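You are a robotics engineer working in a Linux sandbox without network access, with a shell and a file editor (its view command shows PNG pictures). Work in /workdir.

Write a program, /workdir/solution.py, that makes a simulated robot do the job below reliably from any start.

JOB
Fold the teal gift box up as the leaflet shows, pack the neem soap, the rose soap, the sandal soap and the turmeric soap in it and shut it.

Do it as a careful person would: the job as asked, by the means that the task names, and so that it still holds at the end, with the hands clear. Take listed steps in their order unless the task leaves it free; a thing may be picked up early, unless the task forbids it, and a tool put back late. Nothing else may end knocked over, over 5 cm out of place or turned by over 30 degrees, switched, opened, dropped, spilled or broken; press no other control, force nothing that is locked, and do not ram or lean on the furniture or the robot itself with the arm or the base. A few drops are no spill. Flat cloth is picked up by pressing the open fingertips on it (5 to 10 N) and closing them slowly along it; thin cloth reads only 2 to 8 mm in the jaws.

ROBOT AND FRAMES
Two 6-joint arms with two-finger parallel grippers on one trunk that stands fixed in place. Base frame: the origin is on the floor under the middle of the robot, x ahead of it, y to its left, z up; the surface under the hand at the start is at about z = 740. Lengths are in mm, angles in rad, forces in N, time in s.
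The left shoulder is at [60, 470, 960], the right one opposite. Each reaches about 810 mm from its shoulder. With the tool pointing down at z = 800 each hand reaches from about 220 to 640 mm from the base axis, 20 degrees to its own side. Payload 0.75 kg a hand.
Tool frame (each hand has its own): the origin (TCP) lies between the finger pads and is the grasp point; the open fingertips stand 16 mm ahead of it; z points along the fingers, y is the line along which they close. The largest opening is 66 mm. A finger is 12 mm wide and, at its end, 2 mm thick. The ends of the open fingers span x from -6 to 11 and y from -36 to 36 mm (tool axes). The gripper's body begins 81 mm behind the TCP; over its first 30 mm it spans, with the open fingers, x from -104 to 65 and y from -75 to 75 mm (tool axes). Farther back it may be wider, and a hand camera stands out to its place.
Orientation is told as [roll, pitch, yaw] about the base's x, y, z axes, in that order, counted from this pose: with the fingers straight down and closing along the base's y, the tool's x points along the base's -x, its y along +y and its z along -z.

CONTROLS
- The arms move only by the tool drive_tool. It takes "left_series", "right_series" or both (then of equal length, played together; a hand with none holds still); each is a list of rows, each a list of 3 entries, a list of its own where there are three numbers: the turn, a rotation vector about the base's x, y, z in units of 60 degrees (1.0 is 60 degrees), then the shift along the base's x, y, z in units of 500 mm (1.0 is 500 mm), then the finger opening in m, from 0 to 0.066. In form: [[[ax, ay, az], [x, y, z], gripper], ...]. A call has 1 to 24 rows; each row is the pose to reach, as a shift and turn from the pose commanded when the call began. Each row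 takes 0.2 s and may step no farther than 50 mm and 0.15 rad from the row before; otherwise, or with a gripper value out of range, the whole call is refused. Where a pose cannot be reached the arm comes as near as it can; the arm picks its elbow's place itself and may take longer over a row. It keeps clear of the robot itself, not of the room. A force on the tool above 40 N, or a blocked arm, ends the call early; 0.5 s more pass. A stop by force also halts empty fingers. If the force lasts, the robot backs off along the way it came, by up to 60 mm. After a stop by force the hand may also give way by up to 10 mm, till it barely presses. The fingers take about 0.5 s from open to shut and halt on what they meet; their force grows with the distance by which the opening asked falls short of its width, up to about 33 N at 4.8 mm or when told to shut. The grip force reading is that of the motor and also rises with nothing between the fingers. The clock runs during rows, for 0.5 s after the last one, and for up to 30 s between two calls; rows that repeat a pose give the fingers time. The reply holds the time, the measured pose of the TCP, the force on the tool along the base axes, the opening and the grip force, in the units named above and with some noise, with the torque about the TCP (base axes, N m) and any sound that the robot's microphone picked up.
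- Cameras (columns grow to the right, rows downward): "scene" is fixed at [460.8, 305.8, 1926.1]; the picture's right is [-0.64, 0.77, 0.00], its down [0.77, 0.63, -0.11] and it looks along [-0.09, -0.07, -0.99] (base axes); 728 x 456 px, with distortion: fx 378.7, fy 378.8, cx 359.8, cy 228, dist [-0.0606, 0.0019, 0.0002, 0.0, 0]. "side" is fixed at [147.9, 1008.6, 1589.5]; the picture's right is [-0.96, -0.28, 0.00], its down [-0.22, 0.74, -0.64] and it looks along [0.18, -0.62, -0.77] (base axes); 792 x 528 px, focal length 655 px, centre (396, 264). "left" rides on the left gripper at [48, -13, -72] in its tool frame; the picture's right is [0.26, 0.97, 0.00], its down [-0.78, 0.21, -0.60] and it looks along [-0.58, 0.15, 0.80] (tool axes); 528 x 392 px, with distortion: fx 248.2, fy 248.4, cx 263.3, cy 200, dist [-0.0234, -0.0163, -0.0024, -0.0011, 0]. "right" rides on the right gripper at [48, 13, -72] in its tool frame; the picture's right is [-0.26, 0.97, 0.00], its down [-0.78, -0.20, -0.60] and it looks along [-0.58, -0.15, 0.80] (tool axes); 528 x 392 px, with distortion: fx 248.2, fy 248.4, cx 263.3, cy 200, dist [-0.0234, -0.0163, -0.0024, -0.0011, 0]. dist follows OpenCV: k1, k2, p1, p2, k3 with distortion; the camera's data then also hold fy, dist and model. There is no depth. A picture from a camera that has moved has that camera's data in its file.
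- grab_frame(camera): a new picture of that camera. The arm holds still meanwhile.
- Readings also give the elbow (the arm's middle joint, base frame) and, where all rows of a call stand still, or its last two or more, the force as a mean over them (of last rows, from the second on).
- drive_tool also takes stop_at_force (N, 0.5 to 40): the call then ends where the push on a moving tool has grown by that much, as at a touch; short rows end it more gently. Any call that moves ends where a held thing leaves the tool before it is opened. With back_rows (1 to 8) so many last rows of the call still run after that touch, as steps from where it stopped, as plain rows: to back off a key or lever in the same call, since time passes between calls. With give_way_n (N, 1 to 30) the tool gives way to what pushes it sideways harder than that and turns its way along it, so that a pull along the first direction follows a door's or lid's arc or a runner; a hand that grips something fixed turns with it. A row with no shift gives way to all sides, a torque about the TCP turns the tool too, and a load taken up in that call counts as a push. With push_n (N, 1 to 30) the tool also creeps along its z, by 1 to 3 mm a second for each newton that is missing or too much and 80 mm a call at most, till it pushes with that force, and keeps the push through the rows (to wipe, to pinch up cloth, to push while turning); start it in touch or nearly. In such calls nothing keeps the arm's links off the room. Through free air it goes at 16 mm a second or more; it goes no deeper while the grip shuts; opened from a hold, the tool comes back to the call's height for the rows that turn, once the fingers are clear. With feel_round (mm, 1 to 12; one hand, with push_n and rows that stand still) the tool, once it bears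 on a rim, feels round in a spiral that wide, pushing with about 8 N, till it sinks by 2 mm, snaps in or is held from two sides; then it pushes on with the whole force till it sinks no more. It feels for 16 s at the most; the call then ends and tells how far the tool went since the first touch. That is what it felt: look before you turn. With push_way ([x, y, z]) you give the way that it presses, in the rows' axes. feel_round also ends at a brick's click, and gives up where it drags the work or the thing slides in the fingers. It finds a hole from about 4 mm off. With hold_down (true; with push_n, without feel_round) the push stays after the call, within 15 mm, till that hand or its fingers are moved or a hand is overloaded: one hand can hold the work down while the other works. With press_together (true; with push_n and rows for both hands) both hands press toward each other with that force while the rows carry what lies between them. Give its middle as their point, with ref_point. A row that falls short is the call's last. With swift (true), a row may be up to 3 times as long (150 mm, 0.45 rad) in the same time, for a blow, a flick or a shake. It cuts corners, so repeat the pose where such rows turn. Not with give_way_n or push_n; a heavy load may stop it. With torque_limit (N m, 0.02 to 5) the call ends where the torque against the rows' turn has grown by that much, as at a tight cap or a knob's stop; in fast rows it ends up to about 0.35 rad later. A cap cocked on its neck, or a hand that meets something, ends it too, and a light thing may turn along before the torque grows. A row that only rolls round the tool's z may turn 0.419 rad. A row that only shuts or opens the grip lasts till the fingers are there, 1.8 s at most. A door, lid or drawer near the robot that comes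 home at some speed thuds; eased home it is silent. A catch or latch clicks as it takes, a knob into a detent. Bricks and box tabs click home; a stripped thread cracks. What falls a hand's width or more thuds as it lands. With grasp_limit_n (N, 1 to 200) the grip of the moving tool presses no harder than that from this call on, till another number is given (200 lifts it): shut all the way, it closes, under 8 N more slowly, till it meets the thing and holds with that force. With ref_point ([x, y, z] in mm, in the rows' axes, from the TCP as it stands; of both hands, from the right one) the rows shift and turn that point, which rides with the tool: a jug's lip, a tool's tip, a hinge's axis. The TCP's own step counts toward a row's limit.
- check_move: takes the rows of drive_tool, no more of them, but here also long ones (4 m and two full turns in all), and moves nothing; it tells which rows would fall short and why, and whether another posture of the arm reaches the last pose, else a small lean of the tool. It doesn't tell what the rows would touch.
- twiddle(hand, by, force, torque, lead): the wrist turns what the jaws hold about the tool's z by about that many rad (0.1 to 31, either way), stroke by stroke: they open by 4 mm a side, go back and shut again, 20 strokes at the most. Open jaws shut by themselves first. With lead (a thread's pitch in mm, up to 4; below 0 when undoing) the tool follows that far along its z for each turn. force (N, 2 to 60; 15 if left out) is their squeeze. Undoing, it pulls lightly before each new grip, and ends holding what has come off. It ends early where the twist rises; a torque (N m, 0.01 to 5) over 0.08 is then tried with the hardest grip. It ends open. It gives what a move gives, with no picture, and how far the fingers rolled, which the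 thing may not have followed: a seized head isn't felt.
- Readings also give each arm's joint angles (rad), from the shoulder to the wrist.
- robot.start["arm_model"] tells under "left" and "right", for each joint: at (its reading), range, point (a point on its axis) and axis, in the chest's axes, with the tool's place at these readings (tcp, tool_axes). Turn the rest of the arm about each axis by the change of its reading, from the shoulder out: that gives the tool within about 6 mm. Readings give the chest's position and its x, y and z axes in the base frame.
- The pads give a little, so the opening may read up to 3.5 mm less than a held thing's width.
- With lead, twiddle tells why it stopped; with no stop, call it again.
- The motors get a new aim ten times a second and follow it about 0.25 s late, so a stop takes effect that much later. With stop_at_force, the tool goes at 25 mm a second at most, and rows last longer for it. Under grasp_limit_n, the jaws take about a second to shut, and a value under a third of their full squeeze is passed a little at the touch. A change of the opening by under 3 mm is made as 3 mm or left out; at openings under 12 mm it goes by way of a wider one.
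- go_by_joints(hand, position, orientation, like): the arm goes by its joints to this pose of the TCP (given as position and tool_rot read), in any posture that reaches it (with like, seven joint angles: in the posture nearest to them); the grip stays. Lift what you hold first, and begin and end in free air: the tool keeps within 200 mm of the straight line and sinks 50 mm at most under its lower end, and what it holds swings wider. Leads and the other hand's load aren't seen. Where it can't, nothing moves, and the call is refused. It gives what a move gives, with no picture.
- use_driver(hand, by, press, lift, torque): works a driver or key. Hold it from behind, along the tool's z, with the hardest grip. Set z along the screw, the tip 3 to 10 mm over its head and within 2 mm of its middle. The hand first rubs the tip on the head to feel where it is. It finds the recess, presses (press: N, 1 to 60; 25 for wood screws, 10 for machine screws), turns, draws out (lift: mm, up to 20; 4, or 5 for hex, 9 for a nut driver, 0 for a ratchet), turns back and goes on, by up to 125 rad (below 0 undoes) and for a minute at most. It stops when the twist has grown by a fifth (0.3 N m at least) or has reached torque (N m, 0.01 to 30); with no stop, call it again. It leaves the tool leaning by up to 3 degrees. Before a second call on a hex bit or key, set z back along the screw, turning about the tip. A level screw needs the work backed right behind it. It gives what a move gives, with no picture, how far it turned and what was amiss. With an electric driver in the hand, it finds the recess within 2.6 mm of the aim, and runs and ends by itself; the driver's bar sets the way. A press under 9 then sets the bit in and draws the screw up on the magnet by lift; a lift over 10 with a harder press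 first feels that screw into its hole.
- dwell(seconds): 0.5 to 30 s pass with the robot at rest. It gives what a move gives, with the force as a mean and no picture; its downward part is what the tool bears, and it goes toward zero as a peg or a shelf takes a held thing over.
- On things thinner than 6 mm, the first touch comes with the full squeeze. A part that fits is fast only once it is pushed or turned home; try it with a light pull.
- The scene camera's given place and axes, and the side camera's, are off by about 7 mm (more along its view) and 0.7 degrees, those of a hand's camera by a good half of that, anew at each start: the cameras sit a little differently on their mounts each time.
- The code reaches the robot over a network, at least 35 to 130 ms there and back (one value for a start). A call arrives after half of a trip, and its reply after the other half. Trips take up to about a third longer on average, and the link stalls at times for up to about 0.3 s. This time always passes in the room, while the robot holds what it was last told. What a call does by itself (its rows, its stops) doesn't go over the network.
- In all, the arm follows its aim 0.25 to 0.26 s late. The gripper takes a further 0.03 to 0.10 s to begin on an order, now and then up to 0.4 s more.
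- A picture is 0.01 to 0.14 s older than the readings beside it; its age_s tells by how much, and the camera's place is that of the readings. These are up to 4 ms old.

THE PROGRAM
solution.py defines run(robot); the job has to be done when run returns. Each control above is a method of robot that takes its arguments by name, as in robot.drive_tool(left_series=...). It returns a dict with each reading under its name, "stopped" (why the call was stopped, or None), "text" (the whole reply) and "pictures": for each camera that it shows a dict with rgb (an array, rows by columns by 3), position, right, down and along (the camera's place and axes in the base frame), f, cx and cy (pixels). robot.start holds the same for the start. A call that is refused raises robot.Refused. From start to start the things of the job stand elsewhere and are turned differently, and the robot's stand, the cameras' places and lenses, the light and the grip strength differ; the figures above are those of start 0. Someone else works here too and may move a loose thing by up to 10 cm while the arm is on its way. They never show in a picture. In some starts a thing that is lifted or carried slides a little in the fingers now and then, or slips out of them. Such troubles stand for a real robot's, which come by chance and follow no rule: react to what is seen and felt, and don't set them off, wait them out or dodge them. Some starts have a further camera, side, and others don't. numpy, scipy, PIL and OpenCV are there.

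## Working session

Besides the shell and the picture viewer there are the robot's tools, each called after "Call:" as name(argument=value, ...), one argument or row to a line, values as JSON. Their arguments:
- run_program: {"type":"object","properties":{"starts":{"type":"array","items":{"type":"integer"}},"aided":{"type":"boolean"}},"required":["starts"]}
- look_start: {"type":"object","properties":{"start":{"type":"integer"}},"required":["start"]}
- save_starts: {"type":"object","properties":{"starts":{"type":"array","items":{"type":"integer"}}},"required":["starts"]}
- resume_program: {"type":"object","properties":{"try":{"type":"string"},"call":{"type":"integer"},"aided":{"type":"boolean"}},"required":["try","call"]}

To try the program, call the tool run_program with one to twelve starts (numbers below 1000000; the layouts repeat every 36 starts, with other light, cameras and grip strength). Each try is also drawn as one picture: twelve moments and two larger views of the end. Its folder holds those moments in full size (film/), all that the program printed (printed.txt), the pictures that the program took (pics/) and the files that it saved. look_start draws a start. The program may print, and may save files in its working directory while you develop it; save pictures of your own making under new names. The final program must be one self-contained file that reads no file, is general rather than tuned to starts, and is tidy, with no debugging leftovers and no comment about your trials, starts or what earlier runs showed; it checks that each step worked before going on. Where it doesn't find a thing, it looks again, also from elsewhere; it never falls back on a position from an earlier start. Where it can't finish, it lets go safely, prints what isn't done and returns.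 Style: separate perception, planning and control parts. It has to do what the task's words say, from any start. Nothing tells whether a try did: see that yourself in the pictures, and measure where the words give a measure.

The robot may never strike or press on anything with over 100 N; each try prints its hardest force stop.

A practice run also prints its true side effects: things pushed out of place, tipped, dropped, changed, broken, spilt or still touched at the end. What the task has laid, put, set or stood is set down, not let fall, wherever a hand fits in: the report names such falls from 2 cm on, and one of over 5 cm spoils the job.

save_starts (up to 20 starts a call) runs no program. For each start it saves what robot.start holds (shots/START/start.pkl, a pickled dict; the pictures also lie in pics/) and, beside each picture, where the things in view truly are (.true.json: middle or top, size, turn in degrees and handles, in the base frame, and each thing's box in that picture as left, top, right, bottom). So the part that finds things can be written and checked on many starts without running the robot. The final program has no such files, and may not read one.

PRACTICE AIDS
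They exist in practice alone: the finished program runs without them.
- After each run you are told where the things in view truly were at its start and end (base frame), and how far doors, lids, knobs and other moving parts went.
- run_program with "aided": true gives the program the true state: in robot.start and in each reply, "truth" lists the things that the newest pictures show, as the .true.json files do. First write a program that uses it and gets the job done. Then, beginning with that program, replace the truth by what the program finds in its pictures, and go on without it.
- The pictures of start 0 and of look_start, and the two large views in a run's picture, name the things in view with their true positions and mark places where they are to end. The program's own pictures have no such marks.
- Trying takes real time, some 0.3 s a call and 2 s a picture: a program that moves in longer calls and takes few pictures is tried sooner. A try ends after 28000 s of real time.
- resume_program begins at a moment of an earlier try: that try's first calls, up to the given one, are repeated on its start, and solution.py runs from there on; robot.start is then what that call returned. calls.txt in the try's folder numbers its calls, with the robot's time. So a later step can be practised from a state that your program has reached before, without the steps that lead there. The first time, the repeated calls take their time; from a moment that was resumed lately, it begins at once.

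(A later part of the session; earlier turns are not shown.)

```bash
cd /workdir/src; cat a_geometry.py b_box.py
```

```text
"""Fold the teal gift box as the leaflet shows, pack the four soaps in it and shut it.

Parts: geometry, the model of the box, perception, planning, arm control, and the job itself.
Lengths are in mm, forces in N, joint angles in rad, all other angles in degrees.
"""
from collections import namedtuple

import cv2
import numpy as np
from scipy.ndimage import map_coordinates
from scipy.optimize import least_squares
from scipy.spatial.transform import Rotation


class Unfinished(Exception):
    """A step cannot be done."""


# ======================================================================================
# Geometry
# ======================================================================================

X, Y, UP = np.eye(3)
TABLE = 740.0


def vec(*values):
    return np.array(values, float)


def sin(degrees):
    return np.sin(np.radians(degrees))


def cos(degrees):
    return np.cos(np.radians(degrees))


def unit(v):
    return np.asarray(v, float) / np.linalg.norm(v)


def turn(axis, degrees):
    """Rotation matrix (or matrices) about a unit axis."""
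    x, y, z = axis
    cross = np.array([[0, -z, y], [z, 0, -x], [-y, x, 0]])
    angle = np.asarray(degrees, float)[..., None, None]
    return np.eye(3) + sin(angle) * cross + (1 - cos(angle)) * (cross @ cross)


def turn_between(a, b):
    """Rotation vector that takes the axes a to the axes b."""
    return Rotation.from_matrix(b @ a.T).as_rotvec()


def axes(z, y):
    """Tool axes with the fingers along z, closing as nearly along y as they can."""
    z = unit(z)
    y = unit(y - z * (y @ z))
    return np.array([np.cross(y, z), y, z]).T


def place(pose, points):
    """Points of a thing that lies at pose (x, y, yaw; or many such), in the base frame."""
    pose = np.asarray(pose, float)
    origin = np.concatenate([pose[..., :2], np.full(pose.shape[:-1] + (1,), TABLE)], -1)
    if np.ndim(points) == 2:
        origin = origin[..., None, :]
    return origin + np.asarray(points, float) @ np.swapaxes(turn(UP, pose[..., 2]), -1, -2)


def rectangle(length, width, z=0.0):
    return np.array([[-1, -1, 0], [1, -1, 0], [1, 1, 0], [-1, 1, 0]]) * vec(length, width, 0) / 2 + UP * z


def along_outline(corners, step):
    """Points round a polygon, at most step apart."""
    return np.concatenate([np.linspace(a, b, int(np.linalg.norm(b - a) / step) + 1, endpoint=False)
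                           for a, b in zip(corners, np.roll(corners, -1, 0))])


class Way(namedtuple('Way', 'p R gap push', defaults=[np.zeros(3)])):
    """A pose of a hand, its opening, and the force that its fingertips are to exert."""

    def shifted(self, by):
        return Way(self.p + by, self.R, self.gap)

    def backed(self, distance):
        return self.shifted(-self.R[:, 2] * distance)

    def opened(self, gap):
        return self._replace(gap=gap)

    def placed(self, pose):
        R = turn(UP, pose[2])
        return Way(place(pose, self.p), R @ self.R, self.gap, R @ self.push)


TIP = vec(4.5, 0, 16)   # middle of the fingertips' ends in the tool frame
TIP_WIDTH, TIP_THICKNESS, WIDEST = 11.0, 2.5, 66.0


def tips_at(point, R, gap, across=0.0, push=(0, 0, 0), lowest=False):
    """The way with the fingertips' end (so far across the jaws; or its lowest corner) at a point."""
    corner = -TIP_WIDTH / 2 * np.clip(R[2, 0] / 0.05, -1, 1) if lowest else 0.0
    return Way(point - R @ (TIP + vec(corner, across, 0)), R, gap, vec(*push))


# ---- Kinematics of the arms

SHOULDER = {'left': vec(60, 470, 960), 'right': vec(60, -470, 960)}
JOINT_SIGNS = {'left': vec(-1, 1, 1, -1, 1, -1), 'right': np.ones(6)}
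JOINT_LOW = vec(-3.054, -1.815, 0.035, -3.054, -1.833, -3.054)
JOINT_HIGH = vec(3.054, 1.222, 3.107, 3.054, 2.199, 3.054)
UPPER_ARM, UPPER_ARM_BEND, FOREARM, HAND = 305.85, 0.1963, 300.0, 199.7
FINGERS_DOWN = np.diag([-1.0, 1, -1])
FLANGE = np.array([[0, 0, 1.0], [0, 1, 0], [-1, 0, 0]])
PLATFORM_FRONT, PLATFORM_UNDERSIDE, PLATFORM_TOP = 183.0, 785.0, 830.0


def joint(axis, angle):
    return turn(axis, np.degrees(angle))


def chain(side, q):
    """TCP, tool axes, and a point and the direction of each joint's axis."""
    shoulder, waist = SHOULDER[side], joint(UP, q[0])
    elbow = shoulder + waist @ joint(Y, q[1] + UPPER_ARM_BEND) @ UP * UPPER_ARM
    forearm = waist @ joint(Y, q[1] + q[2] - np.pi / 2)
    wrist = elbow + forearm[:, 0] * FOREARM
    rolled = forearm @ joint(X, q[3])
    R = rolled @ joint(Y, q[4]) @ joint(X, q[5]) @ FLANGE
    points = np.array([shoulder, shoulder, elbow, wrist, wrist, wrist])
    directions = np.array([UP, waist[:, 1], waist[:, 1], forearm[:, 0], rolled[:, 1], R[:, 2]])
    return wrist + R[:, 2] * HAND, R, points, directions


def forward(side, q):
    return chain(side, q)[:2]


def inverse(side, p, R):
    """Joint angles for one pose or many; nan where the arm is too short."""
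    wrist = p - R[..., 2] * HAND - SHOULDER[side]
    out, distance = np.hypot(wrist[..., 0], wrist[..., 1]), np.linalg.norm(wrist, axis=-1)
    with np.errstate(invalid='ignore'):
        at_shoulder = np.arccos((UPPER_ARM ** 2 + distance ** 2 - FOREARM ** 2) / (2 * UPPER_ARM * distance))
        at_elbow = np.arccos((UPPER_ARM ** 2 + FOREARM ** 2 - distance ** 2) / (2 * UPPER_ARM * FOREARM))
    q0 = np.arctan2(wrist[..., 1], wrist[..., 0])
    q1 = np.arctan2(out, wrist[..., 2]) - at_shoulder - UPPER_ARM_BEND
    q2 = np.pi - at_elbow + UPPER_ARM_BEND
    M = np.swapaxes(joint(UP, q0) @ joint(Y, q1 + q2 - np.pi / 2), -1, -2) @ R @ FLANGE.T
    return np.stack([q0, q1, q2, np.arctan2(M[..., 1, 0], -M[..., 2, 0]), np.arccos(np.clip(M[..., 0, 0], -1, 1)),
                     np.arctan2(M[..., 0, 1], M[..., 0, 2])], -1)


def joint_margin(q):
    return np.nan_to_num(np.minimum(q - JOINT_LOW, JOINT_HIGH - q).min(-1), nan=-1.0)


def block(xs, ys, zs):
    return np.array([[x, y, z] for x in xs for y in ys for z in zs], float)


# Rail, two cameras and wrist of a gripper, in its tool frame.
HAND_BLOCKS = [block((-37, 25), (-75, 75), (-103, -72)), block((25, 62), (-28, 28), (-93, -73)),
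               block((-114, -37), (-22, 22), (-145, -96)), block((-35, 35), (-40, 40), (-230, -103))]


def hand_points(gap):
    fingers = [block((-half, half), (-gap / 2 - thick, gap / 2 + thick), [z])
               for z, half, thick in ((10, 15, 17), (-20, 17, 21), (-50, 27, 26))]
    return np.concatenate(HAND_BLOCKS + fingers)


# ======================================================================================
# The box: u (x) points from the base to the lid, v (y) to the left, z up from the table
# ======================================================================================

CARD = 2.8
Panel = namedtuple('Panel', 'parent hinge outward outline')   # as it lies in the flat blank


def cut_blank():
    def flat(points):
        return np.array([[u, v, CARD / 2] for u, v in points])

    def both_halves(points):
        return flat(points + [(u, -v) for u, v in reversed(points)])

    def across(parent, u, half):
        return Panel(parent, vec(u, 0, CARD / 2), X * np.sign(u), both_halves(half))

    panels = {
        'base': Panel(None, None, None, both_halves([(-66.5, 101.5), (66.4, 101.5)])),
        'front wall': across('base', -66.5, [(-66.5, 101.5), (-115.2, 101.5)]),
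        'wall top': across('front wall', -115.2, [(-115.2, 99.3), (-121.7, 99.3)]),
        'inner wall': across('wall top', -121.7, [(-121.7, 99.3), (-167, 96.5), (-167, 73), (-170.2, 71),
                                                  (-170.2, 41), (-167, 39)]),
        'back wall': across('base', 66.4, [(66.4, 101.5), (114.4, 101.5)]),
        'lid': across('back wall', 114.4, [(114.4, 97.2), (237.5, 97.2)]),
        'flap': across('lid', 237.5, [(237.5, 92), (276.5, 81)]),
    }
    for name, s in (('left', 1), ('right', -1)):
        def beside(parent, hinge, outward, points):
            return Panel(parent, vec(hinge[0], s * hinge[1], CARD / 2), outward, flat([(u, s * v) for u, v in points]))

        panels[name + ' side'] = beside('base', (0, 101.5), s * Y,
                                        [(-63.5, 101.5), (-63.5, 149.7), (63, 149.7), (63, 101.5)])
        panels[name + ' front ear'] = beside(name + ' side', (-63.5, 126), -X,
                                             [(-63.5, 104.5), (-122, 104.5), (-122, 138), (-104, 148), (-63.5, 148)])
        panels[name + ' back ear'] = beside(name + ' side', (63, 126), X,
                                            [(63, 104.5), (118, 104.5), (118, 138), (100, 148), (63, 148)])
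        panels[name + ' wing'] = beside('lid', (188, 97.2), s * Y, [(120.5, 97.2), (125, 112.5), (140, 126),
                                                                    (163, 137.5), (214, 137.5), (229.5, 97.2)])
    return panels


PANELS = cut_blank()
CREASES = [name for name in PANELS if name != 'base']
SOAP = vec(70, 40, 21)
TRAY, TRAY_FLOOR = vec(190, 220, 14), 4.0


def panel_frames(angles):
    """For each panel, (R, t) that take its points from the flat blank to their folded place."""
    frames = {'base': (np.eye(3), np.zeros(3))}
    for name in CREASES:
        panel = PANELS[name]
        R, t = frames[panel.parent]
        fold = turn(np.cross(panel.outward, UP), angles[name])
        frames[name] = R @ fold, t + R @ (panel.hinge - fold @ panel.hinge)
    return frames


def footprint(angles):
    """Points along the edges of all panels."""
    return np.concatenate([along_outline(PANELS[name].outline, 40) @ R.T + t
                           for name, (R, t) in panel_frames(angles).items()])


def depth(name):
    """How far a panel reaches from its crease."""
    panel = PANELS[name]
    return 45.3 if name == 'inner wall' else ((panel.outline - panel.hinge) @ panel.outward).max()
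```

```bash
cd /workdir/src; cat d_plan.py
```

```text
# ======================================================================================
# Planning: the hands' ways in the frame of the box, and where box and tray should lie
# ======================================================================================

class Lever:
    """Folds a panel that lies on the table with one hand: one finger (the heel) presses the card
    behind the crease, and the hand tips over it while the other (the toe) pushes the panel."""
    PRESS, TILT = 17.0, 45.0

    def __init__(self, name, along, flip):
        panel = PANELS[name]
        self.outward, self.flip = panel.outward, flip
        self.axis = np.cross(panel.outward, UP)
        setback = 6.5 if name == 'inner wall' else 0.0   # it bends at the far side of the wall's top
        self.hinge = panel.hinge * (1, 1, 0) + self.axis * along - panel.outward * setback
        self.depth = depth(name) + setback
        self.close = 9.0 if setback else 12.0

    def way(self, behind, tilt, gap, height=None):
        """The heel so far behind the crease: pressing, or at a height over the card."""
        R = turn(self.axis, tilt) @ axes(-UP, self.flip * self.outward)
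        heel = self.hinge - self.outward * (behind + TIP_THICKNESS) + UP * (CARD + (-0.5 if height is None else height))
        return tips_at(heel, R, gap, -self.flip * (gap / 2 + TIP_THICKNESS), -UP * self.PRESS * (height is None))

    def keys(self):
        return [self.way(self.close, tilt, gap) for tilt, gap in ((0, WIDEST), (25, 60), (47, 50))] + [self.way(38, self.TILT, 10)]

    def gap(self, behind, tilt, angle):
        """The opening at which the toe has the panel at an angle."""
        e, ahead = behind + TIP_THICKNESS, angle - tilt
        on_edge = (e * cos(tilt) + self.depth * cos(ahead) + CARD / 2 * sin(ahead) - TIP_THICKNESS
                   - 0.098 * (self.depth * sin(ahead) - e * sin(tilt)))
        if ahead <= 70:
            return on_edge
        return max(on_edge, (e * sin(angle) + CARD / 2 * (1 - cos(angle))) / sin(ahead) - TIP_THICKNESS)

    def carried_to(self, behind, tilt, start, share=1.0):
        """The panel's angle where its edge stays on one spot of the toe."""
        height = self.depth * sin(start) + share * (behind + TIP_THICKNESS) * sin(tilt)
        return tilt + np.degrees(np.arcsin(min(height / self.depth, sin(75))))

    def prising(self, behind, first_tilt, width):
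        """Lifts the edge of a flat panel, which is squeezed between the fingers at this width."""
        actual = width - self.depth + 1
        return [self.way(behind, tilt, width + self.gap(actual, tilt, self.carried_to(actual, tilt, 0))
                         - self.gap(actual, 0, 0)).opened(20)
                for tilt in np.r_[first_tilt + vec(0.7, 1.7, 3), np.linspace(5, 47, 15)]]

    def bending(self, behind, start, goal):
        """Takes a panel whose edge is off the table as far towards the goal as one stroke can."""
        goal = min(goal, 88 + self.TILT + np.degrees(np.arcsin(behind * cos(self.TILT) / self.depth)))
        stroke = [(tilt, min(self.carried_to(behind, tilt, start - 2, 0.85), goal))
                  for tilt in np.linspace(0, self.TILT, 10)]
        if stroke[-1][1] - self.TILT > 40:
            stroke += [(self.TILT, angle) for angle in np.linspace(stroke[-1][1], goal, 6)[1:]]
        return [self.way(behind, tilt, self.gap(behind, tilt, angle)) for tilt, angle in stroke]


def grip_on(name, angles, u, v, approach, flip, gap=0.0):
    """The way that pinches a panel at (u, v), the fingers pointing along approach, as in the flat blank."""
    R, t = panel_frames(angles)[name]
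    return tips_at(R @ vec(u, v, CARD / 2) + t, R @ axes(approach, flip * UP), gap)


APPROACH = 40.0


def with_approach(ways):
    return [ways[0].backed(APPROACH), *ways]


def sign(name):
    return 1 if name.startswith('left') else -1


def ear_ways(name, angles, flip, stops):
    s, panel = sign(name), PANELS[name]
    u = panel.hinge[0] + panel.outward[0] * 37
    return [grip_on(name, {**angles, name: stop}, u, s * 126, -s * Y, flip) for stop in stops]


def holding_way(u, v, lean, flip):
    """Shut fingers press the card down, the hand leaning so far towards the lid."""
    return tips_at(vec(u, v, CARD - 0.5), axes(vec(-sin(lean), 0, -cos(lean)), flip * X), 0, push=-16 * UP, lowest=True)


def wall_raising_ways(angles, flip):
    """Lifts the front wall by the inner wall, which stands on it, and eases it half way back."""
    start, top = angles['front wall'], 52.0

    def way(wall, hand):
        bent = {**angles, 'front wall': wall, 'inner wall': angles['inner wall'] + hand - (wall - start)}
        return grip_on('inner wall', bent, -144.7, 0, X, flip)

    hand = min(0.6 * (top - start), 115 - start - angles['wall top'] - angles['inner wall'])
    return ([way(start + (top - start) * t, hand * t) for t in np.linspace(0, 1, 9)],
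            [way(wall, hand) for wall in np.linspace(top, 0.45 * top, 5)[1:]])


class Roller:
    """Open jaws astride the front wall: the outer finger stands it up, the inner one tucks the inner wall in."""
    TILT = 38.0

    def __init__(self, flip):
        self.flip = flip

    def way(self, inward, height, tilt, gap):
        """The outer fingertip so far inward of the front wall's crease, and so high."""
        R = axes(vec(sin(tilt), 0, -cos(tilt)), -self.flip * X)
        return tips_at(PANELS['front wall'].hinge + vec(inward, 0, height), R, gap, self.flip * gap / 2)

    def behind_wall(self, wall):
        return self.way(-56 * cos(wall) - 10, max(4, 40 * sin(wall) - 10), 12, WIDEST)

    def standing(self, wall):
        arc = [self.way(-40 * cos(a) - 1.4, 40 * sin(a) - 1.4 * cos(a), 25, WIDEST) for a in np.linspace(wall + 8, 90, 8)]
        return ([self.behind_wall(wall).shifted(X * 16)] + arc
                + [self.way(1, 40, 25, WIDEST), self.way(1, 40, self.TILT, WIDEST)])

    def astride(self, inward, height, tilt):
        """The inner fingertip at a place, and the outer finger on the upright front wall."""
        gap = (inward + 1) / cos(tilt) if tilt > 0 else (inward + 1) * cos(tilt) - (48.7 - height) * sin(tilt)
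        return self.way(inward - gap * cos(tilt), height - gap * sin(tilt), tilt, gap)

    def tucking(self):
        """The inner fingertip goes round the inner wall's crease."""
        ways = []
        for angle in (-35, -15, 0, 15, 30, 45, 58, 68):
            inward, height = 7.5 + 39 * cos(angle), 48.5 - 39 * sin(angle)
            ways.append(self.astride(inward, height, max(-10, np.degrees(np.arctan2(height - 40, inward)))))
        return ways

    def keys(self):
        return [self.behind_wall(18), self.way(1, 40, self.TILT, WIDEST), self.way(1, 14, 0, 8)]


# Where the soaps go (u, v), and how far off their middle they are held so that the fingers miss the ears.
SOAP_PLACES = [(-16, 41, 0), (-16, -41, 0), (34, 41, -15), (34, -41, 15)]
SOAP_GRIP_DEPTH = 12.0


def soap_way(point, yaw, flip, gap):
    """Fingers down across a soap whose underside's middle is at the point, its length along yaw."""
    return tips_at(point + UP * (SOAP[2] - SOAP_GRIP_DEPTH), axes(-UP, flip * turn(UP, yaw) @ Y), gap)


def lid_raising_ways(angles, flip):
    """Lifts lid and back wall by the flap, and eases them back."""
    flap = angles['flap']
    start, top, rest = vec(angles['back wall'], angles['lid'], flap), vec(68, 6, flap - 16), vec(36, 1, flap - 4)
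    ways = [grip_on('flap', {**angles, 'back wall': wall, 'lid': lid, 'flap': flap}, 254, 0, -X, flip)
            for wall, lid, flap in np.r_[np.linspace(start, top, 11), np.linspace(top, rest, 5)[1:]]]
    return ways[:11], ways[11:]


def front_holding_way():
    """Shut fingers press on top of the front wall, leaning away from the lid."""
    return tips_at(vec(-63, 0, 51), axes(unit(X - UP), -Y), 0, push=-10 * UP, lowest=True)


def outer_face(name, wall, lid, angle, u, v):
    """A point on the outside of the lid, a wing or the flap, and the normal there."""
    R, t = panel_frames({**dict.fromkeys(CREASES, 0.0), name: angle, 'back wall': wall, 'lid': lid})[name]
    return R @ vec(u, v, 0) + t, -R[:, 2]


def corner_lead(R, normal):
    """How far a fingertip's corner stands out towards a face, in the normal's direction."""
    return normal * TIP_WIDTH / 2 * abs(R[:, 0] @ normal)


def lid_pushing_way(wall, lid, wing=0.0, inward=55.0):
    """One finger pushes the lid (its side on the edge, later its tip on the face), the other tucks the left wing in."""
    inner, normal = outer_face('lid', wall, lid, 0, 196, 60)
    outer, wing_normal = outer_face('left wing', wall, lid, wing, 196, 125)
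    across, back = unit(outer - inner), vec(-sin(15), 0, -cos(15))
    R = axes(back - across * (back @ across), -across)
    inner, outer = inner + corner_lead(R, normal), outer + corner_lead(R, wing_normal)
    under_edge = X * 41.5 * sin(max(0, 96 - wall - lid))
    return tips_at((inner + outer) / 2 + under_edge - Y * inward, R, (outer - inner) @ across)


def flap_pushing_way(wall, lid, flap, radius):
    """Shut fingers on the outside of the flap, so far from its crease."""
    point, normal = outer_face('flap', wall, lid, flap, 237.5 + radius, -20)
    R = front_holding_way().R
    return tips_at(point + corner_lead(R, normal), R, 0)


def lid_lowering_ways(wall, lid):
    """Stands the back wall up, pushes the left wing in, and takes the wings down between the sides."""
    keys = [(wall, lid, 0, 55), (90, 24, 0, 0), (90, 24, 96, 0), (90, 58, 96, 0), (90, 58, 0, 0), (90, 58, 0, 55)]
    stops = [keys[0]] + [stop for a, b in zip(keys, keys[1:]) for stop in np.linspace(a, b, 8)[1:]]
    ways = [lid_pushing_way(*stop) for stop in stops]
    return [ways[0].shifted(X * 38)] + ways


def flap_tucking_ways():
    """For both hands: the flap is pushed in, and goes down behind the inner wall."""
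    stops = np.r_[np.linspace((90, 58, 20, 28), (88, 63, 104, 28), 11), np.linspace((88, 63, 104, 28), (86, 82, 102, 14), 7)[1:]]
    return [lid_pushing_way(wall, lid) for wall, lid, _, _ in stops], [flap_pushing_way(*stop) for stop in stops]


Option = namedtuple('Option', 'side ways choice farthest', defaults=[900.0])   # one manner of doing a step


def outside(points, pose, size):
    """How far points lie outside a rectangle at a pose (or at many, one to each row of points)."""
    pose = np.asarray(pose, float)
    local = (points - place(pose, np.zeros((1, 3)))) @ turn(UP, pose[..., 2])
    return (np.abs(local[..., :2]) - size[:2] / 2).max(-1)


class Planner:
    """Judges steps by the joint travel and the room that they leave to spare, and finds places for them."""
    AMPLE = 0.18

    def __init__(self, room):
        self.room = room

    def off_stand(self, points):
        return np.maximum(self.room.stand[0] - points[..., 0], self.room.stand[1] - points[..., 1])

    def on_table(self, points):
        return np.minimum(points[..., 0] - self.room.near, points[..., 1] - self.room.right)

    def comfort(self, option, poses):
        poses = np.atleast_2d(poses)
        worst, roll = np.full(len(poses), 1.0), None
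        for way in option.ways:
            p, R = place(poses, way.p), turn(UP, poses[:, 2]) @ way.R
            q = inverse(option.side, p, R)
            hand = p[:, None] + hand_points(max(way.gap, 30)) @ np.swapaxes(R, 1, 2)
            off_platform = np.maximum(hand[..., 0] - PLATFORM_FRONT, hand[..., 2] - PLATFORM_TOP)
            spare = [np.minimum(off_platform, self.off_stand(hand)).min(1) + 3,
                     option.farthest - np.linalg.norm((p - SHOULDER[option.side])[:, :2], axis=1)]
            if way.push.any():
                spare.append(self.on_table(p) - way.gap / 2)
            worst = np.minimum.reduce([worst, joint_margin(q), np.nan_to_num(q[:, 4] - 0.22), np.min(spare, 0) / 120])
            if roll is not None:   # the wrist cannot pass the end of its roll
                worst[np.abs(q[:, 5] - roll) > np.pi] = -1
            roll = q[:, 5]
        return worst

    def choose(self, options, pose, enough):
        """The easiest of the options with the box where it is, or None."""
        ease = [self.comfort(option, pose)[0] for option in options]
        return options[int(np.argmax(ease))] if max(ease) >= enough else None

    def clearance(self, poses, angles, trays):
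        """Of the box at these poses, from trays, leaflet, the robot's platform and the table's edges."""
        poses, edges = np.atleast_2d(poses), footprint(angles)
        points = place(poses, edges)
        high = points[:, edges[:, 2] > PLATFORM_UNDERSIDE - TABLE - 8, 0]
        spare = [self.off_stand(points).min(1) - 10, self.on_table(poses) - 50,
                 high.min(1, initial=999) - PLATFORM_FRONT]
        return np.min(spare + [outside(points, tray, TRAY).min(1) for tray in trays], 0)

    def box_place(self, steps, angles, trays, usual, turnable=True):
        """A pose near the usual one at which each step has an easy option, and nothing is in the way."""
        yaws = usual[2] + (np.arange(-40, 41, 5) if turnable else np.zeros(1))
        poses = block(np.arange(270, 461, 10), np.arange(-110, 331, 10), yaws)
        clear = self.clearance(poses, angles, trays)
        keep = clear >= min(12, clear.max())
        poses, clear = poses[keep], clear[keep]
        ease = np.min([np.max([self.comfort(option, poses) for option in options], 0) for options in steps], 0)
        away = np.linalg.norm((poses - usual) * (1, 1, 3), axis=1)
        return poses[np.argmax(1500 * np.minimum(ease, self.AMPLE) + 3 * np.minimum(clear, 25) - away)]

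    def carrying(self, box, goal, trays):
        """A grip on a standing wall, and the poses through which it takes the box towards the goal."""
        angles, grips = box.angles, []
        for flip in (1, -1):
            for wall in ('left side', 'right side'):
                if angles[wall] > 55:
                    grips += [grip_on(wall, angles, u, sign(wall) * 127.5, -sign(wall) * Y, flip) for u in (-32, 0, 32)]
        t = np.linspace(0, 1, 13)
        early, late = np.minimum(2 * t, 1), np.maximum(2 * t - 1, 0)
        paths = [box.pose + (goal - box.pose) * np.c_[shift, shift, spin]
                 for shift, spin in ((t, t), (early, t), (t, late), (t, early), (late, t))]
        path = max(paths, key=lambda poses: min(8, self.clearance(poses[1:], angles, trays).min()))
        options = [Option(side, [grip, grip.backed(APPROACH)], None) for side in SHOULDER for grip in grips]
        ease = np.array([np.minimum.accumulate(self.comfort(option, path)) for option in options])
        for option, row in zip(options, ease):   # the wrist cannot pass the end of its roll on the way
            ways = [option.ways[0].placed(pose) for pose in path]
            roll = inverse(option.side, np.array([w.p for w in ways]), np.array([w.R for w in ways]))[:, 5]
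            row[1:][np.cumsum(np.abs(np.diff(roll)) > 2) > 0] = -1
        count = int((ease.max(0) >= 0.05).sum())
        if count < 2:
            raise Unfinished('no hand can move the box')
        return options[int(np.argmax(ease[:, count - 1]))], path[:count]

    def tray_places(self, tray, boxes):
        """Places to which the right hand can slide the tray, and their clearance from boxes (pose, angles)."""
        poses = block(np.arange(310, 721, 10), np.arange(-480, 0, 10), [tray[2]])
        poses = poses[(self.on_table(poses) >= 70) & (np.linalg.norm(poses[:, :2] - SHOULDER['right'][:2], axis=1) < 690)]
        points = np.concatenate([place(pose, footprint(angles)) for pose, angles in boxes])
        return poses, outside(points, poses, TRAY).min(1)


def tray_way(pose, yaw_of_hand):
    """Shut fingers press on the middle of the tray, leaning outwards as far as the reach demands."""
    outward = (vec(*pose[:2], 0) - SHOULDER['right']) * (1, 1, 0)
    lean = np.interp(np.linalg.norm(outward), (540, 690), (0, 36))
    R = axes(unit(outward) * sin(lean) - UP * cos(lean), turn(UP, yaw_of_hand) @ Y)
    return tips_at(vec(*pose[:2], TABLE + TRAY_FLOOR - 0.5), R, 0, push=-8 * UP, lowest=True)
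```

```bash
cd /workdir/src; cat e_control.py
```

```text
# ======================================================================================
# Arm control
# ======================================================================================

class Blocked(Exception):
    """A hand has met something hard, or cannot go where it is sent."""


class Link:
    """The robot, its arms and its latest readings."""

    def __init__(self, robot):
        self.robot, self.readings = robot, robot.start
        self.arms = {side: Arm(self, side) for side in SHOULDER}

    def wait(self, seconds):
        self.readings = self.robot.dwell(seconds=seconds)

    def play(self, plans, **options):
        """Send each arm its steps of (joints, opening, push), at once; go on where only a grip has lost touch."""
        while all(plans.values()):
            calls = {arm: arm.rows(steps[:24 if len(plans) == 1 else 12]) for arm, steps in plans.items()}
            length = max(len(rows) for rows, _ in calls.values())
            self.readings = self.robot.drive_tool(**options, **{
                arm.side + '_series': rows + rows[-1:] * (length - len(rows)) for arm, (rows, _) in calls.items()})
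            why = self.readings['stopped'] or ('out of reach' if 'out of reach' in self.readings['text'] else None)
            if why:
                self.recover(plans)
                if 'left the tool' not in why:
                    raise Blocked(why)
                arm = next(iter(plans))
                done = int(np.argmin([np.abs(q - arm.state.q).sum() for q, _, _ in plans[arm][:len(calls[arm][1])]]))
            else:
                for arm, (_, states) in calls.items():
                    arm.commanded, arm.state = states[-1]
                    done = len(states)
            plans = {arm: steps[done:] for arm, steps in plans.items()}

    def recover(self, moved):
        """A stop ends the commands of both arms, so a hand that was holding the box down presses anew."""
        for arm in self.arms.values():
            push = arm.state.push
            if arm in moved:
                arm.state = arm.state._replace(gap=min(WIDEST, arm.width()))
            if arm in moved or self.readings['stopped']:
                arm.relax()
                if arm not in moved and push.any():
                    arm.follow([arm.aim()._replace(push=push)])

    def together(self, left_ways, right_ways):
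        self.play({arm: [(arm.solve(way), way.gap, way.push) for way in ways]
                   for arm, ways in ((self.arms['left'], left_ways), (self.arms['right'], right_ways))})


class Arm:
    """One arm, commanded in true coordinates, ahead of its joints' play, sag and give."""
    PLAY = vec(3, 16, 8, 2, 4.5, 3.5) / 1000        # rad
    SAG = vec(0, 3.2, 1.1, 8, 3, 0) / 1000          # rad per N m of its own weight
    STIFFNESS = vec(105, 245, 280, 30, 80, 12)      # N m per rad
    State = namedtuple('State', 'q heading gap push')

    def __init__(self, link, side):
        self.link, self.side = link, side
        self.offsets, self.shift = np.zeros(6), np.zeros(3)   # true less read: joints, and place
        self.state = self.State(self.joints(), np.zeros(6), min(WIDEST, self.width()), np.zeros(3))
        self.relax()

    def width(self):
        return self.link.readings[self.side + '_width']

    def grip_force(self):
        return self.link.readings[self.side + '_grip_force']

    def joints(self):
        """Joint readings, worked back from the tool's pose, which is told more finely."""
        readings = self.link.readings
        R = Rotation.from_euler('xyz', readings[self.side + '_tool_rot']).as_matrix() @ FINGERS_DOWN
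        fine = inverse(self.side, vec(*readings[self.side + '_position']), R)
        coarse = np.delete(readings[self.side + '_joint angles'], 2) * JOINT_SIGNS[self.side]
        return fine if np.abs(fine - coarse).max() < 0.05 else coarse

    def pose_at(self, q):
        p, R = forward(self.side, q + self.offsets)
        return p + self.shift, R

    def measured(self):
        return Way(*self.pose_at(self.joints()), self.width())

    def aim(self):
        return Way(*self.pose_at(self.state.q), self.state.gap, self.state.push)

    def solve(self, way):
        q = inverse(self.side, way.p - self.shift, way.R) - self.offsets
        if joint_margin(q) < 0.01:
            raise Blocked('out of reach')
        return q

    def command(self, state):
        p, R, points, directions = chain(self.side, state.q)
        masses = ((0.8, points[1:3].mean(0), 2), (0.75, points[2:4].mean(0), 3), (1.0, points[3] + R[:, 2] * 85, 6))

        def torques(force, at):
            return (directions * np.cross((at - points) / 1000, force)).sum(1)

        weight = sum(torques(-9.81 * mass * UP, at) * (np.arange(6) < borne_by) for mass, at, borne_by in masses)
        return (state.q - self.SAG * weight + self.PLAY * state.heading
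                + torques(state.push, p + R @ TIP) / self.STIFFNESS)

    def relax(self):
        """Take the present pose for the one that was aimed at."""
        self.state = self.state._replace(q=self.joints(), push=np.zeros(3))
        self.commanded = self.command(self.state)

    def rows(self, steps):
        """The rows of one call, and the command and the state after each step that they take."""
        origin, start = forward(self.side, self.commanded)
        rows, states, state, last = [], [], self.state, self.commanded
        for q, gap, push in steps:
            state = self.State(q, np.clip(state.heading + (q - state.q) / 0.0015, -1, 1), gap, push)
            command = self.command(state)
            (p0, R0), (p1, R1) = forward(self.side, last), forward(self.side, command)
            parts = int(max(np.linalg.norm(p1 - p0) / 46, np.linalg.norm(turn_between(R0, R1)) / 0.14)) + 1
            if rows and len(rows) + parts > 24:
                break
            for part in np.linspace(last, command, parts + 1)[1:]:
                p, R = forward(self.side, part)
                rows.append([(turn_between(start, R) / (np.pi / 3)).tolist(), ((p - origin) / 500).tolist(),
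                             float(np.clip(gap, 0, WIDEST)) / 1000])
            last = command
            states.append((command, state))
        return rows, states

    def follow(self, ways, step=30.0, spin=0.11, jaw=100.0, **options):
        """Go straight from way to way, by at most so many mm, rad and mm of opening a row."""
        steps, a = [], self.aim()
        for b in ways:
            rotation = turn_between(a.R, b.R)
            count = int(max(np.linalg.norm(b.p - a.p) / step, np.linalg.norm(rotation) / spin,
                            abs(b.gap - a.gap) / jaw, np.linalg.norm(b.push - a.push) / 8)) + 1
            for t in np.linspace(0, 1, count + 1)[1:]:
                way = Way(a.p + (b.p - a.p) * t, Rotation.from_rotvec(rotation * t).as_matrix() @ a.R, 0)
                steps.append((self.solve(way), a.gap + (b.gap - a.gap) * t, a.push + (b.push - a.push) * t))
            a = b
        self.link.play({self: steps}, **options)

    def reach(self, way, tolerance=0.7, tries=2):
        """Go to a way through free air, and mend what is left of the error."""
        for _ in range(tries):
            self.relax()
            self.follow([way])
            if np.linalg.norm(self.measured().p - way.p) < tolerance:
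                break

    def travel(self, way, height):
        """Rise, and swing by the joints to above a way, with the fingertips so high over the table."""
        def above(w):
            """Joints on the way up from w, drawing in where the arm is too short."""
            top = max(w.p[2], TABLE + height + TIP[2])
            inward = unit((SHOULDER[self.side] - w.p) * (1, 1, 0))
            for z in np.linspace(w.p[2], top, int((top - w.p[2]) / 35) + 2)[1:]:
                spots = vec(*w.p[:2], z) - self.shift + np.arange(0, 200, 5)[:, None] * inward
                joints = inverse(self.side, spots, w.R) - self.offsets
                if joint_margin(joints).max() > 0.02:
                    yield joints[np.argmax(joint_margin(joints) > 0.02)]

        self.relax()
        rise, fall = [self.state.q, *above(self.aim())], [self.solve(way), *above(way)]
        count = int((np.abs(fall[-1] - rise[-1]) / vec(0.08, 0.08, 0.08, 0.13, 0.13, 0.13)).max()) + 1
        self.link.play({self: [(q, self.state.gap, np.zeros(3)) for q in rise[1:]]
                        + [(q, way.gap, np.zeros(3)) for q in np.linspace(rise[-1], fall[-1], count + 1)[1:]]})

    def pinch(self, force):
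        self.follow([self.aim().opened(0)] * 3, jaw=8, grasp_limit_n=force)

    def let_go(self, gap=26.0, distance=APPROACH):
        way = self.aim().shifted(0).opened(gap)
        self.follow([way, way, way.backed(distance)], jaw=12)

    def press(self, way, height):
        """Come down on the way's point and bear on it with its push."""
        self.travel(way.shifted(0), height)
        self.reach(way.shifted(UP * 4.5))
        self.follow([way.shifted(UP * 0.5), way], step=3)

    def lift(self, by=70.0):
        way = self.aim()
        self.follow([way.shifted(UP * 3), way.shifted(UP * by)])

    def park(self):
        s = 1 if self.side == 'left' else -1
        self.travel(Way(vec(250, s * 480, 1010), FINGERS_DOWN, self.state.gap), 200)
```

```bash
cd /workdir/src; cat f_job.py
```

```text
# ======================================================================================
# The job
# ======================================================================================

FLIPS = (1, -1)
EARS = {'right': ('right front ear', 'left front ear'), 'left': ('right back ear', 'left back ear')}
OTHER = {'left': 'right', 'right': 'left'}
# Poses of the box that suit the stages of the work.
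FOR_RIGHT_SIDE, FOR_FRONT, FOR_SOAPS = vec(355, -25, 25), vec(345, -30, 95), vec(335, -10, 85)
FOR_RIGHT_WING, FOR_LEFT_WING, FOR_LID = vec(340, -10, 112), vec(345, -5, 72), vec(330, 30, 90)


class Job:
    def __init__(self, robot):
        self.link = Link(robot)
        self.arms = self.link.arms
        self.eyes = Eyes(self.link, self.arms)
        self.box = self.eyes.box
        self.parked = set()

    # ---- Getting ready for a step

    def take(self, side, alone=True):
        """The arm for a step; the other one gets out of its way."""
        if alone:
            self.park(OTHER[side])
        self.parked.discard(side)
        return self.arms[side]

    def park(self, *sides):
        for side in sides:
            if side not in self.parked:
                self.arms[side].park()
                self.parked.add(side)

    def placed(self, ways):
        return [way.placed(self.box.pose) for way in ways]

    def trays(self):
        return [self.eyes.tray]

    def ready(self, steps, usual, angles=None, also_clear_of=()):
        """An option for each of the steps; the box is moved first where that is needed."""
        angles = {**self.box.angles, **(angles or {})}
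        trays = self.trays() + list(also_clear_of)
        for ease, room in ((0.09, 4), (0.06, 0), (0.04, 0), (0.02, -5)):
            chosen = [self.planner.choose(options, self.box.pose, ease) for options in steps]
            if None not in chosen and self.planner.clearance(self.box.pose, angles, trays)[0] > room:
                return chosen
            if max(self.box.angles['left side'], self.box.angles['right side']) > 55:
                self.carry(self.planner.box_place(steps, angles, trays, usual))
            else:
                self.slide(self.planner.box_place(steps, angles, trays, self.box.pose, turnable=False))
        raise Unfinished('the box cannot be brought within reach')

    def slide(self, goal):
        """Drags the flat blank under a pressing finger."""
        options = [Option(side, [holding_way(u, v, 0, flip)], None)
                   for side in SHOULDER for flip in FLIPS for u, v in ((40, 50), (40, -50), (150, 50), (150, -50))]
        option = max(options, key=lambda o: self.planner.comfort(o, [self.box.pose, goal]).min())
        arm, way = self.take(option.side), option.ways[0]._replace(push=-6 * UP)
        arm.press(way.placed(self.box.pose), 60)
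        arm.follow([way.placed(goal)], step=12)
        arm.lift()
        self.box.pose = goal
        self.eyes.look(option.side)

    def carry(self, goal):
        """Moves the box over the table by one of its sides."""
        option, path = self.planner.carrying(self.box, goal, self.trays())
        arm = self.take(option.side)
        self.grip(arm, option.ways[0], 25)
        arm.follow([option.ways[0].placed(pose) for pose in path], step=15, spin=0.07)
        arm.let_go()
        self.box.pose = path[-1]
        self.eyes.look(option.side)
        trace('carried', option.side, goal, self.box.pose)

    def grip(self, arm, way, force, gap=30):
        way = way.placed(self.box.pose).opened(gap)
        arm.travel(way.backed(APPROACH), 70)
        arm.reach(way)
        arm.pinch(force)

    def slide_tray(self, goal, via=()):
        arm, here = self.take('right'), self.eyes.tray
        yaw = np.degrees(np.arctan2(*(here[:2] - SHOULDER['right'][:2])[::-1]))
        arm.press(tray_way(here, yaw), 80)
        stops = [here, *via, goal]
        arm.follow([tray_way(pose, yaw) for a, b in zip(stops, stops[1:]) for pose in np.linspace(a, b, 6)[1:]], step=12)
        arm.lift()
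        self.eyes.tray = goal
        self.eyes.look_at_tray()
        trace('tray', goal, self.eyes.tray)

    # ---- The steps

    def look_round(self):
        self.park('left', 'right')
        self.planner = Planner(self.eyes.survey())
        self.home = self.eyes.tray.copy()

    def make_room(self):
        flat, sides_up = dict.fromkeys(CREASES, 0.0), {**dict.fromkeys(CREASES, 0.0), 'left side': 90, 'right side': 90}
        boxes = [(FOR_RIGHT_SIDE, flat)] + [(pose, sides_up) for pose in np.linspace(FOR_RIGHT_SIDE, FOR_FRONT, 6)]
        poses, clear = self.planner.tray_places(self.eyes.tray, boxes)
        goal = poses[np.argmax(20 * np.minimum(clear, 35) - np.linalg.norm(poses - self.eyes.tray, axis=1))]
        self.slide_tray(goal, [vec(self.eyes.tray[0], *goal[1:])])

    def angle(self, name):
        return self.box.angles[name] + (self.box.angles['wall top'] if name == 'inner wall' else 0)

    def fold(self, name, side, usual, least, beyond=160):
        """Creases a panel beyond upright, till it stands at the least angle by itself."""
        reach = {'side': 35, 'wall': 15, 'wing': 12, 'flap': 40}[name[-4:]]
        levers = [Lever(name, along, flip) for along in (-reach, 0, reach) for flip in FLIPS]
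        options = [Option(side, lever.keys(), lever, 500) for lever in levers]
        for _ in range(10):
            trace(name, self.angle(name), self.box.pose)
            if self.angle(name) >= least:
                return
            lever = self.ready([options], usual, {name: 90})[0].choice
            arm = self.take(side)
            try:
                if self.angle(name) < 11:
                    self.prise(arm, lever, self.angle(name))
                else:
                    self.bend(arm, lever, self.angle(name), beyond)
            except Blocked as why:
                trace('blocked', why)
                arm.let_go(WIDEST)
            self.eyes.look(side, name)
        raise Unfinished(f'the {name} does not stay up')

    def land(self, arm, lever, behind, tilt, gap):
        arm.press(lever.way(behind, tilt, gap).placed(self.box.pose), 65)

    def leave(self, arm, lever, behind, tilt):
        """Frees the panel while the heel still holds the card, and draws back."""
        arm.state = arm.state._replace(gap=arm.width())
        arm.follow(self.placed([lever.way(behind, tilt, WIDEST)]), jaw=8)
        arm.follow(self.placed([lever.way(behind, tilt, WIDEST, 3), lever.way(behind, tilt, WIDEST, 25),
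                                lever.way(behind, 15, WIDEST, 60)]), step=20)

    def prise(self, arm, lever, angle):
        behind, tilt = lever.close, -3 if angle < 2.5 else 0
        gap = lever.depth + behind + 4
        self.land(arm, lever, behind, tilt, gap)
        arm.follow(self.placed([lever.way(behind, tilt, gap - 4.5).opened(20)]), grasp_limit_n=11)
        self.link.wait(0.5)
        trace('  closed', arm.width() - lever.depth)
        if arm.width() < lever.depth + behind - 11:   # the toe has slipped over the edge
            return self.leave(arm, lever, behind, 0)
        arm.follow(self.placed(lever.prising(behind, tilt, arm.width())))
        self.link.wait(4)
        peek(self, '  tilted', arm)
        self.leave(arm, lever, behind, 47)

    def bend(self, arm, lever, angle, goal):
        behind = min(0.78 * lever.depth, WIDEST - 5 - lever.depth * cos(angle))
        self.land(arm, lever, behind, 0, WIDEST - 1)
        arm.follow(self.placed(lever.bending(behind, angle, goal)), jaw=4, grasp_limit_n=16)
        self.link.wait(4)
        peek(self, '  bent')
        self.leave(arm, lever, behind, lever.TILT)

    def fold_sides(self):
        self.fold('left side', 'left', self.box.pose, 82)
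        self.fold('right side', 'right', FOR_RIGHT_SIDE, 82)

    def ear_options(self, name, side):
        stops = np.linspace(np.clip(self.box.angles[name], -12, 0), 152, 5)
        return [Option(side, with_approach(ear_ways(name, self.box.angles, flip, stops)), flip) for flip in FLIPS]

    def holding_options(self, side, u, lean):
        return [Option(side, [holding_way(u, v, lean, flip)], None) for flip in FLIPS for v in ((0,) if 0 < u < 60 else (-30, 0, 30))]

    def hold(self, option):
        arm = self.take(option.side, alone=False)
        arm.press(option.ways[0].placed(self.box.pose), 80)
        return arm

    def fold_ears(self):
        steps = {side: [self.ear_options(name, side) for name in names] for side, names in EARS.items()}
        holds = {'right': self.holding_options('left', 185, 20), 'left': self.holding_options('right', -145, -25)}
        self.ready([*steps['right'], *steps['left'], *holds.values()], FOR_FRONT)
        for side, names in EARS.items():
            for _ in range(3):
                todo = [name for name in names if self.box.angles[name] < 76]
                if not todo:
                    break
                hold, *options = self.ready([holds[side]] + [self.ear_options(name, side) for name in todo], FOR_FRONT)
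                self.park(side)
                holder = self.hold(hold)
                for name, option in zip(todo, options):
                    self.fold_ear(self.take(side, alone=False), name, option.choice)
                holder.lift()
            else:
                raise Unfinished('the ears do not stay in')

    def fold_ear(self, arm, name, flip):
        def ways(start, end):
            return ear_ways(name, self.box.angles, flip, np.linspace(start, end, int(abs(end - start) / 8) + 2))

        start = max(-12, self.box.angles[name])
        self.grip(arm, ways(start, 152)[0], 25, 38)
        arm.follow(self.placed(ways(start, 152)[1:]), spin=0.145)
        self.link.wait(3)
        arm.follow(self.placed(ways(152, 92)[1:]), spin=0.145)
        arm.let_go()
        self.eyes.look(arm.side, name)
        trace(name, self.box.angles[name], self.box.angles[PANELS[name].parent], self.box.pose)

    def front_is_locked(self):
        return self.box.angles['front wall'] > 80 and self.angle('inner wall') > 165

    def fold_front(self):
        self.fold('inner wall', 'right', FOR_FRONT, 55, 115)
        for _ in range(4):
            hold, raising, rolling = self.ready([
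                self.holding_options('left', 48, 45),
                [Option('right', with_approach(wall_raising_ways(self.box.angles, flip)[0][::4]), flip) for flip in FLIPS],
                [Option('right', Roller(flip).keys(), Roller(flip)) for flip in FLIPS]], FOR_FRONT)
            self.park('right')
            holder, arm = self.hold(hold), self.take('right', alone=False)
            try:
                if self.box.angles['front wall'] < 14:
                    self.raise_wall(arm, raising.choice)
                self.roll_in(arm, rolling.choice)
            except Blocked as why:
                trace('blocked', why)
                arm.let_go(WIDEST)
            self.park('right')
            holder.lift()
            self.eyes.look('left', 'inner wall')
            peek(self, 'front')
            if self.front_is_locked():
                return
            stop()
        raise Unfinished('the inner wall does not lock')

    def raise_wall(self, arm, flip):
        up, back = wall_raising_ways(self.box.angles, flip)
        self.grip(arm, up[0], 20)
        arm.follow(self.placed(up[1:]))
        self.link.wait(2)
        arm.follow(self.placed(back))
        arm.let_go()
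        self.eyes.look(arm.side, 'front wall')
        peek(self, 'raised'); keep(self, 'raised')

    def roll_in(self, arm, roller):
        wall = self.box.angles['front wall']
        start = roller.behind_wall(wall).placed(self.box.pose)
        arm.travel(start, 100)
        arm.reach(start)
        arm.follow(self.placed(roller.standing(wall)), step=10)
        self.also = ['left']
        peek(self, 'standing', arm)
        ways = self.placed(roller.tucking())
        for part in (ways[:2], ways[2:4], ways[4:6], ways[6:]):
            arm.follow(part, jaw=3, step=4, spin=0.06, grasp_limit_n=200)
            peek(self, 'tuck', arm)
        keep(self, 'tucked')
        arm.follow(self.placed([roller.astride(10, 11, -10).opened(0)] * 3))
        peek(self, 'pinched', arm)
        for tilt in (-5, 0, 5):
            arm.follow(self.placed([roller.astride(9, 13, tilt).opened(0)]), spin=0.04)
            peek(self, f'rock {tilt}', arm)
        arm.relax()
        arm.let_go(30, 60)
        peek(self, 'free', arm); stop()

    def pack_soaps(self):
        places = [[Option('right', [soap_way(vec(u, v + off, CARD), 90, flip, 44)], flip) for flip in FLIPS]
                  for u, v, off in SOAP_PLACES]
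        poses, clear = self.planner.tray_places(self.eyes.tray, [(FOR_SOAPS, self.box.angles)])
        near = np.linalg.norm(poses[:, :2] - SHOULDER['right'][:2], axis=1) < 490
        goal = poses[near][np.argmax((20 * np.minimum(clear, 25) - np.linalg.norm(poses - self.eyes.tray, axis=1))[near])]
        chosen = self.ready(places, FOR_SOAPS, also_clear_of=[goal])
        if np.linalg.norm(goal - self.eyes.tray) > 25:
            self.slide_tray(goal)
        for (u, v, off), option in zip(SOAP_PLACES, chosen):
            self.pack_soap(self.eyes.loose_soaps()[0], option.ways[0], off)

    def pack_soap(self, soap, down, off):
        arm, down = self.take('right'), down.placed(self.box.pose)
        length_in_hand = np.sign((turn(UP, self.box.pose[2]) @ Y) @ down.R[:, 0])
        picks = [soap_way(soap[:3] * (1, 1, 0) + UP * (TABLE + TRAY_FLOOR), soap[2], flip, 56) for flip in FLIPS]
        pick = min(picks, key=lambda way: abs(inverse('right', way.p, way.R)[5]))
        pick = Way(pick.p + pick.R[:, 0] * off * length_in_hand, pick.R, pick.gap)
        arm.travel(pick, 60)
        arm.reach(pick)
        arm.pinch(14)
        trace('soap', arm.width())
        arm.travel(down.opened(0), 72)
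        arm.reach(down.shifted(UP * 25).opened(0))
        arm.follow([down.opened(0)], step=10)
        peek(self, 'down', arm)
        arm.follow([down.opened(45)] * 2 + [down.opened(45).backed(60)])
        trace(*[(n[:4], turn(UP, -self.box.pose[2]) @ (vec(*t['centre']) - place(self.box.pose, 0 * X)), t['yaw'], t['tilt']) for n, t in truth(self.link, 'right').items() if n.endswith('soap')])

    def fold_lid_edges(self):
        self.fold('right wing', 'left', FOR_RIGHT_WING, 85, 157)
        self.fold('left wing', 'left', FOR_LEFT_WING, 42, 88)
        self.fold('flap', 'left', FOR_LEFT_WING, 42, 88)

    def raise_lid(self, arm, flip):
        up, back = lid_raising_ways(self.box.angles, flip)
        self.grip(arm, up[0], 20)
        arm.follow(self.placed(up[1:]), step=20)
        self.link.wait(3)
        arm.follow(self.placed(back), step=20)
        arm.let_go(40)
        self.eyes.look('left', 'lid')
        peek(self, 'lid rests')

    def shut_lid(self):
        front, raising, _ = self.ready([
            [Option('right', [front_holding_way()] + flap_tucking_ways()[1][::8], None)],
            [Option('left', with_approach(lid_raising_ways(self.box.angles, flip)[0][::5]), flip) for flip in FLIPS],
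            [Option('left', lid_lowering_ways(30, 1)[::3], None)]], FOR_LID)
        self.park('left')
        left, right = self.take('left', alone=False), self.hold(front)
        if self.box.angles['back wall'] < 20:
            self.raise_lid(left, raising.choice)
        keep(self, 'lidup')
        self.close_lid(left, right)

    def close_lid(self, left, right):
        ways = self.placed(lid_lowering_ways(self.box.angles['back wall'], self.box.angles['lid']))
        left.travel(ways[0], 190)
        left.reach(ways[0])
        self.also = ['right']
        for part in (ways[1:9], ways[9:16], ways[16:19], ways[19:23], ways[23:]):
            left.follow(part, step=12)
            peek(self, 'lowering', left)
        keep(self, 'wings')
        self.tuck_flap(left, right)

    def tuck_flap(self, left, right):
        lefts, rights = map(self.placed, flap_tucking_ways())
        clear = right.aim().shifted(UP * 3)
        right.follow([clear, clear.backed(60), rights[0].backed(40)])
        right.reach(rights[0])
        peek(self, 'at flap', right)
        for part in (slice(1, 11), slice(11, 17)):
            self.link.together(lefts[part], rights[part])
            peek(self, 'flap', right)
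        right.follow([right.aim().backed(60)])
        keep(self, 'inside')
        left.follow(self.placed([lid_pushing_way(90, 82).shifted(-X * 3)]), step=3)
        peek(self, 'forward', left)
        for push in (0, 8):
            left.follow(self.placed([lid_pushing_way(90, 90).shifted(-X * 3)._replace(push=-push * UP)]), step=3)
            peek(self, 'pressed', left)
        self.link.wait(6)
        left.lift(130)
        peek(self, 'shut')
        self.link.wait(25)
        peek(self, 'later')
```

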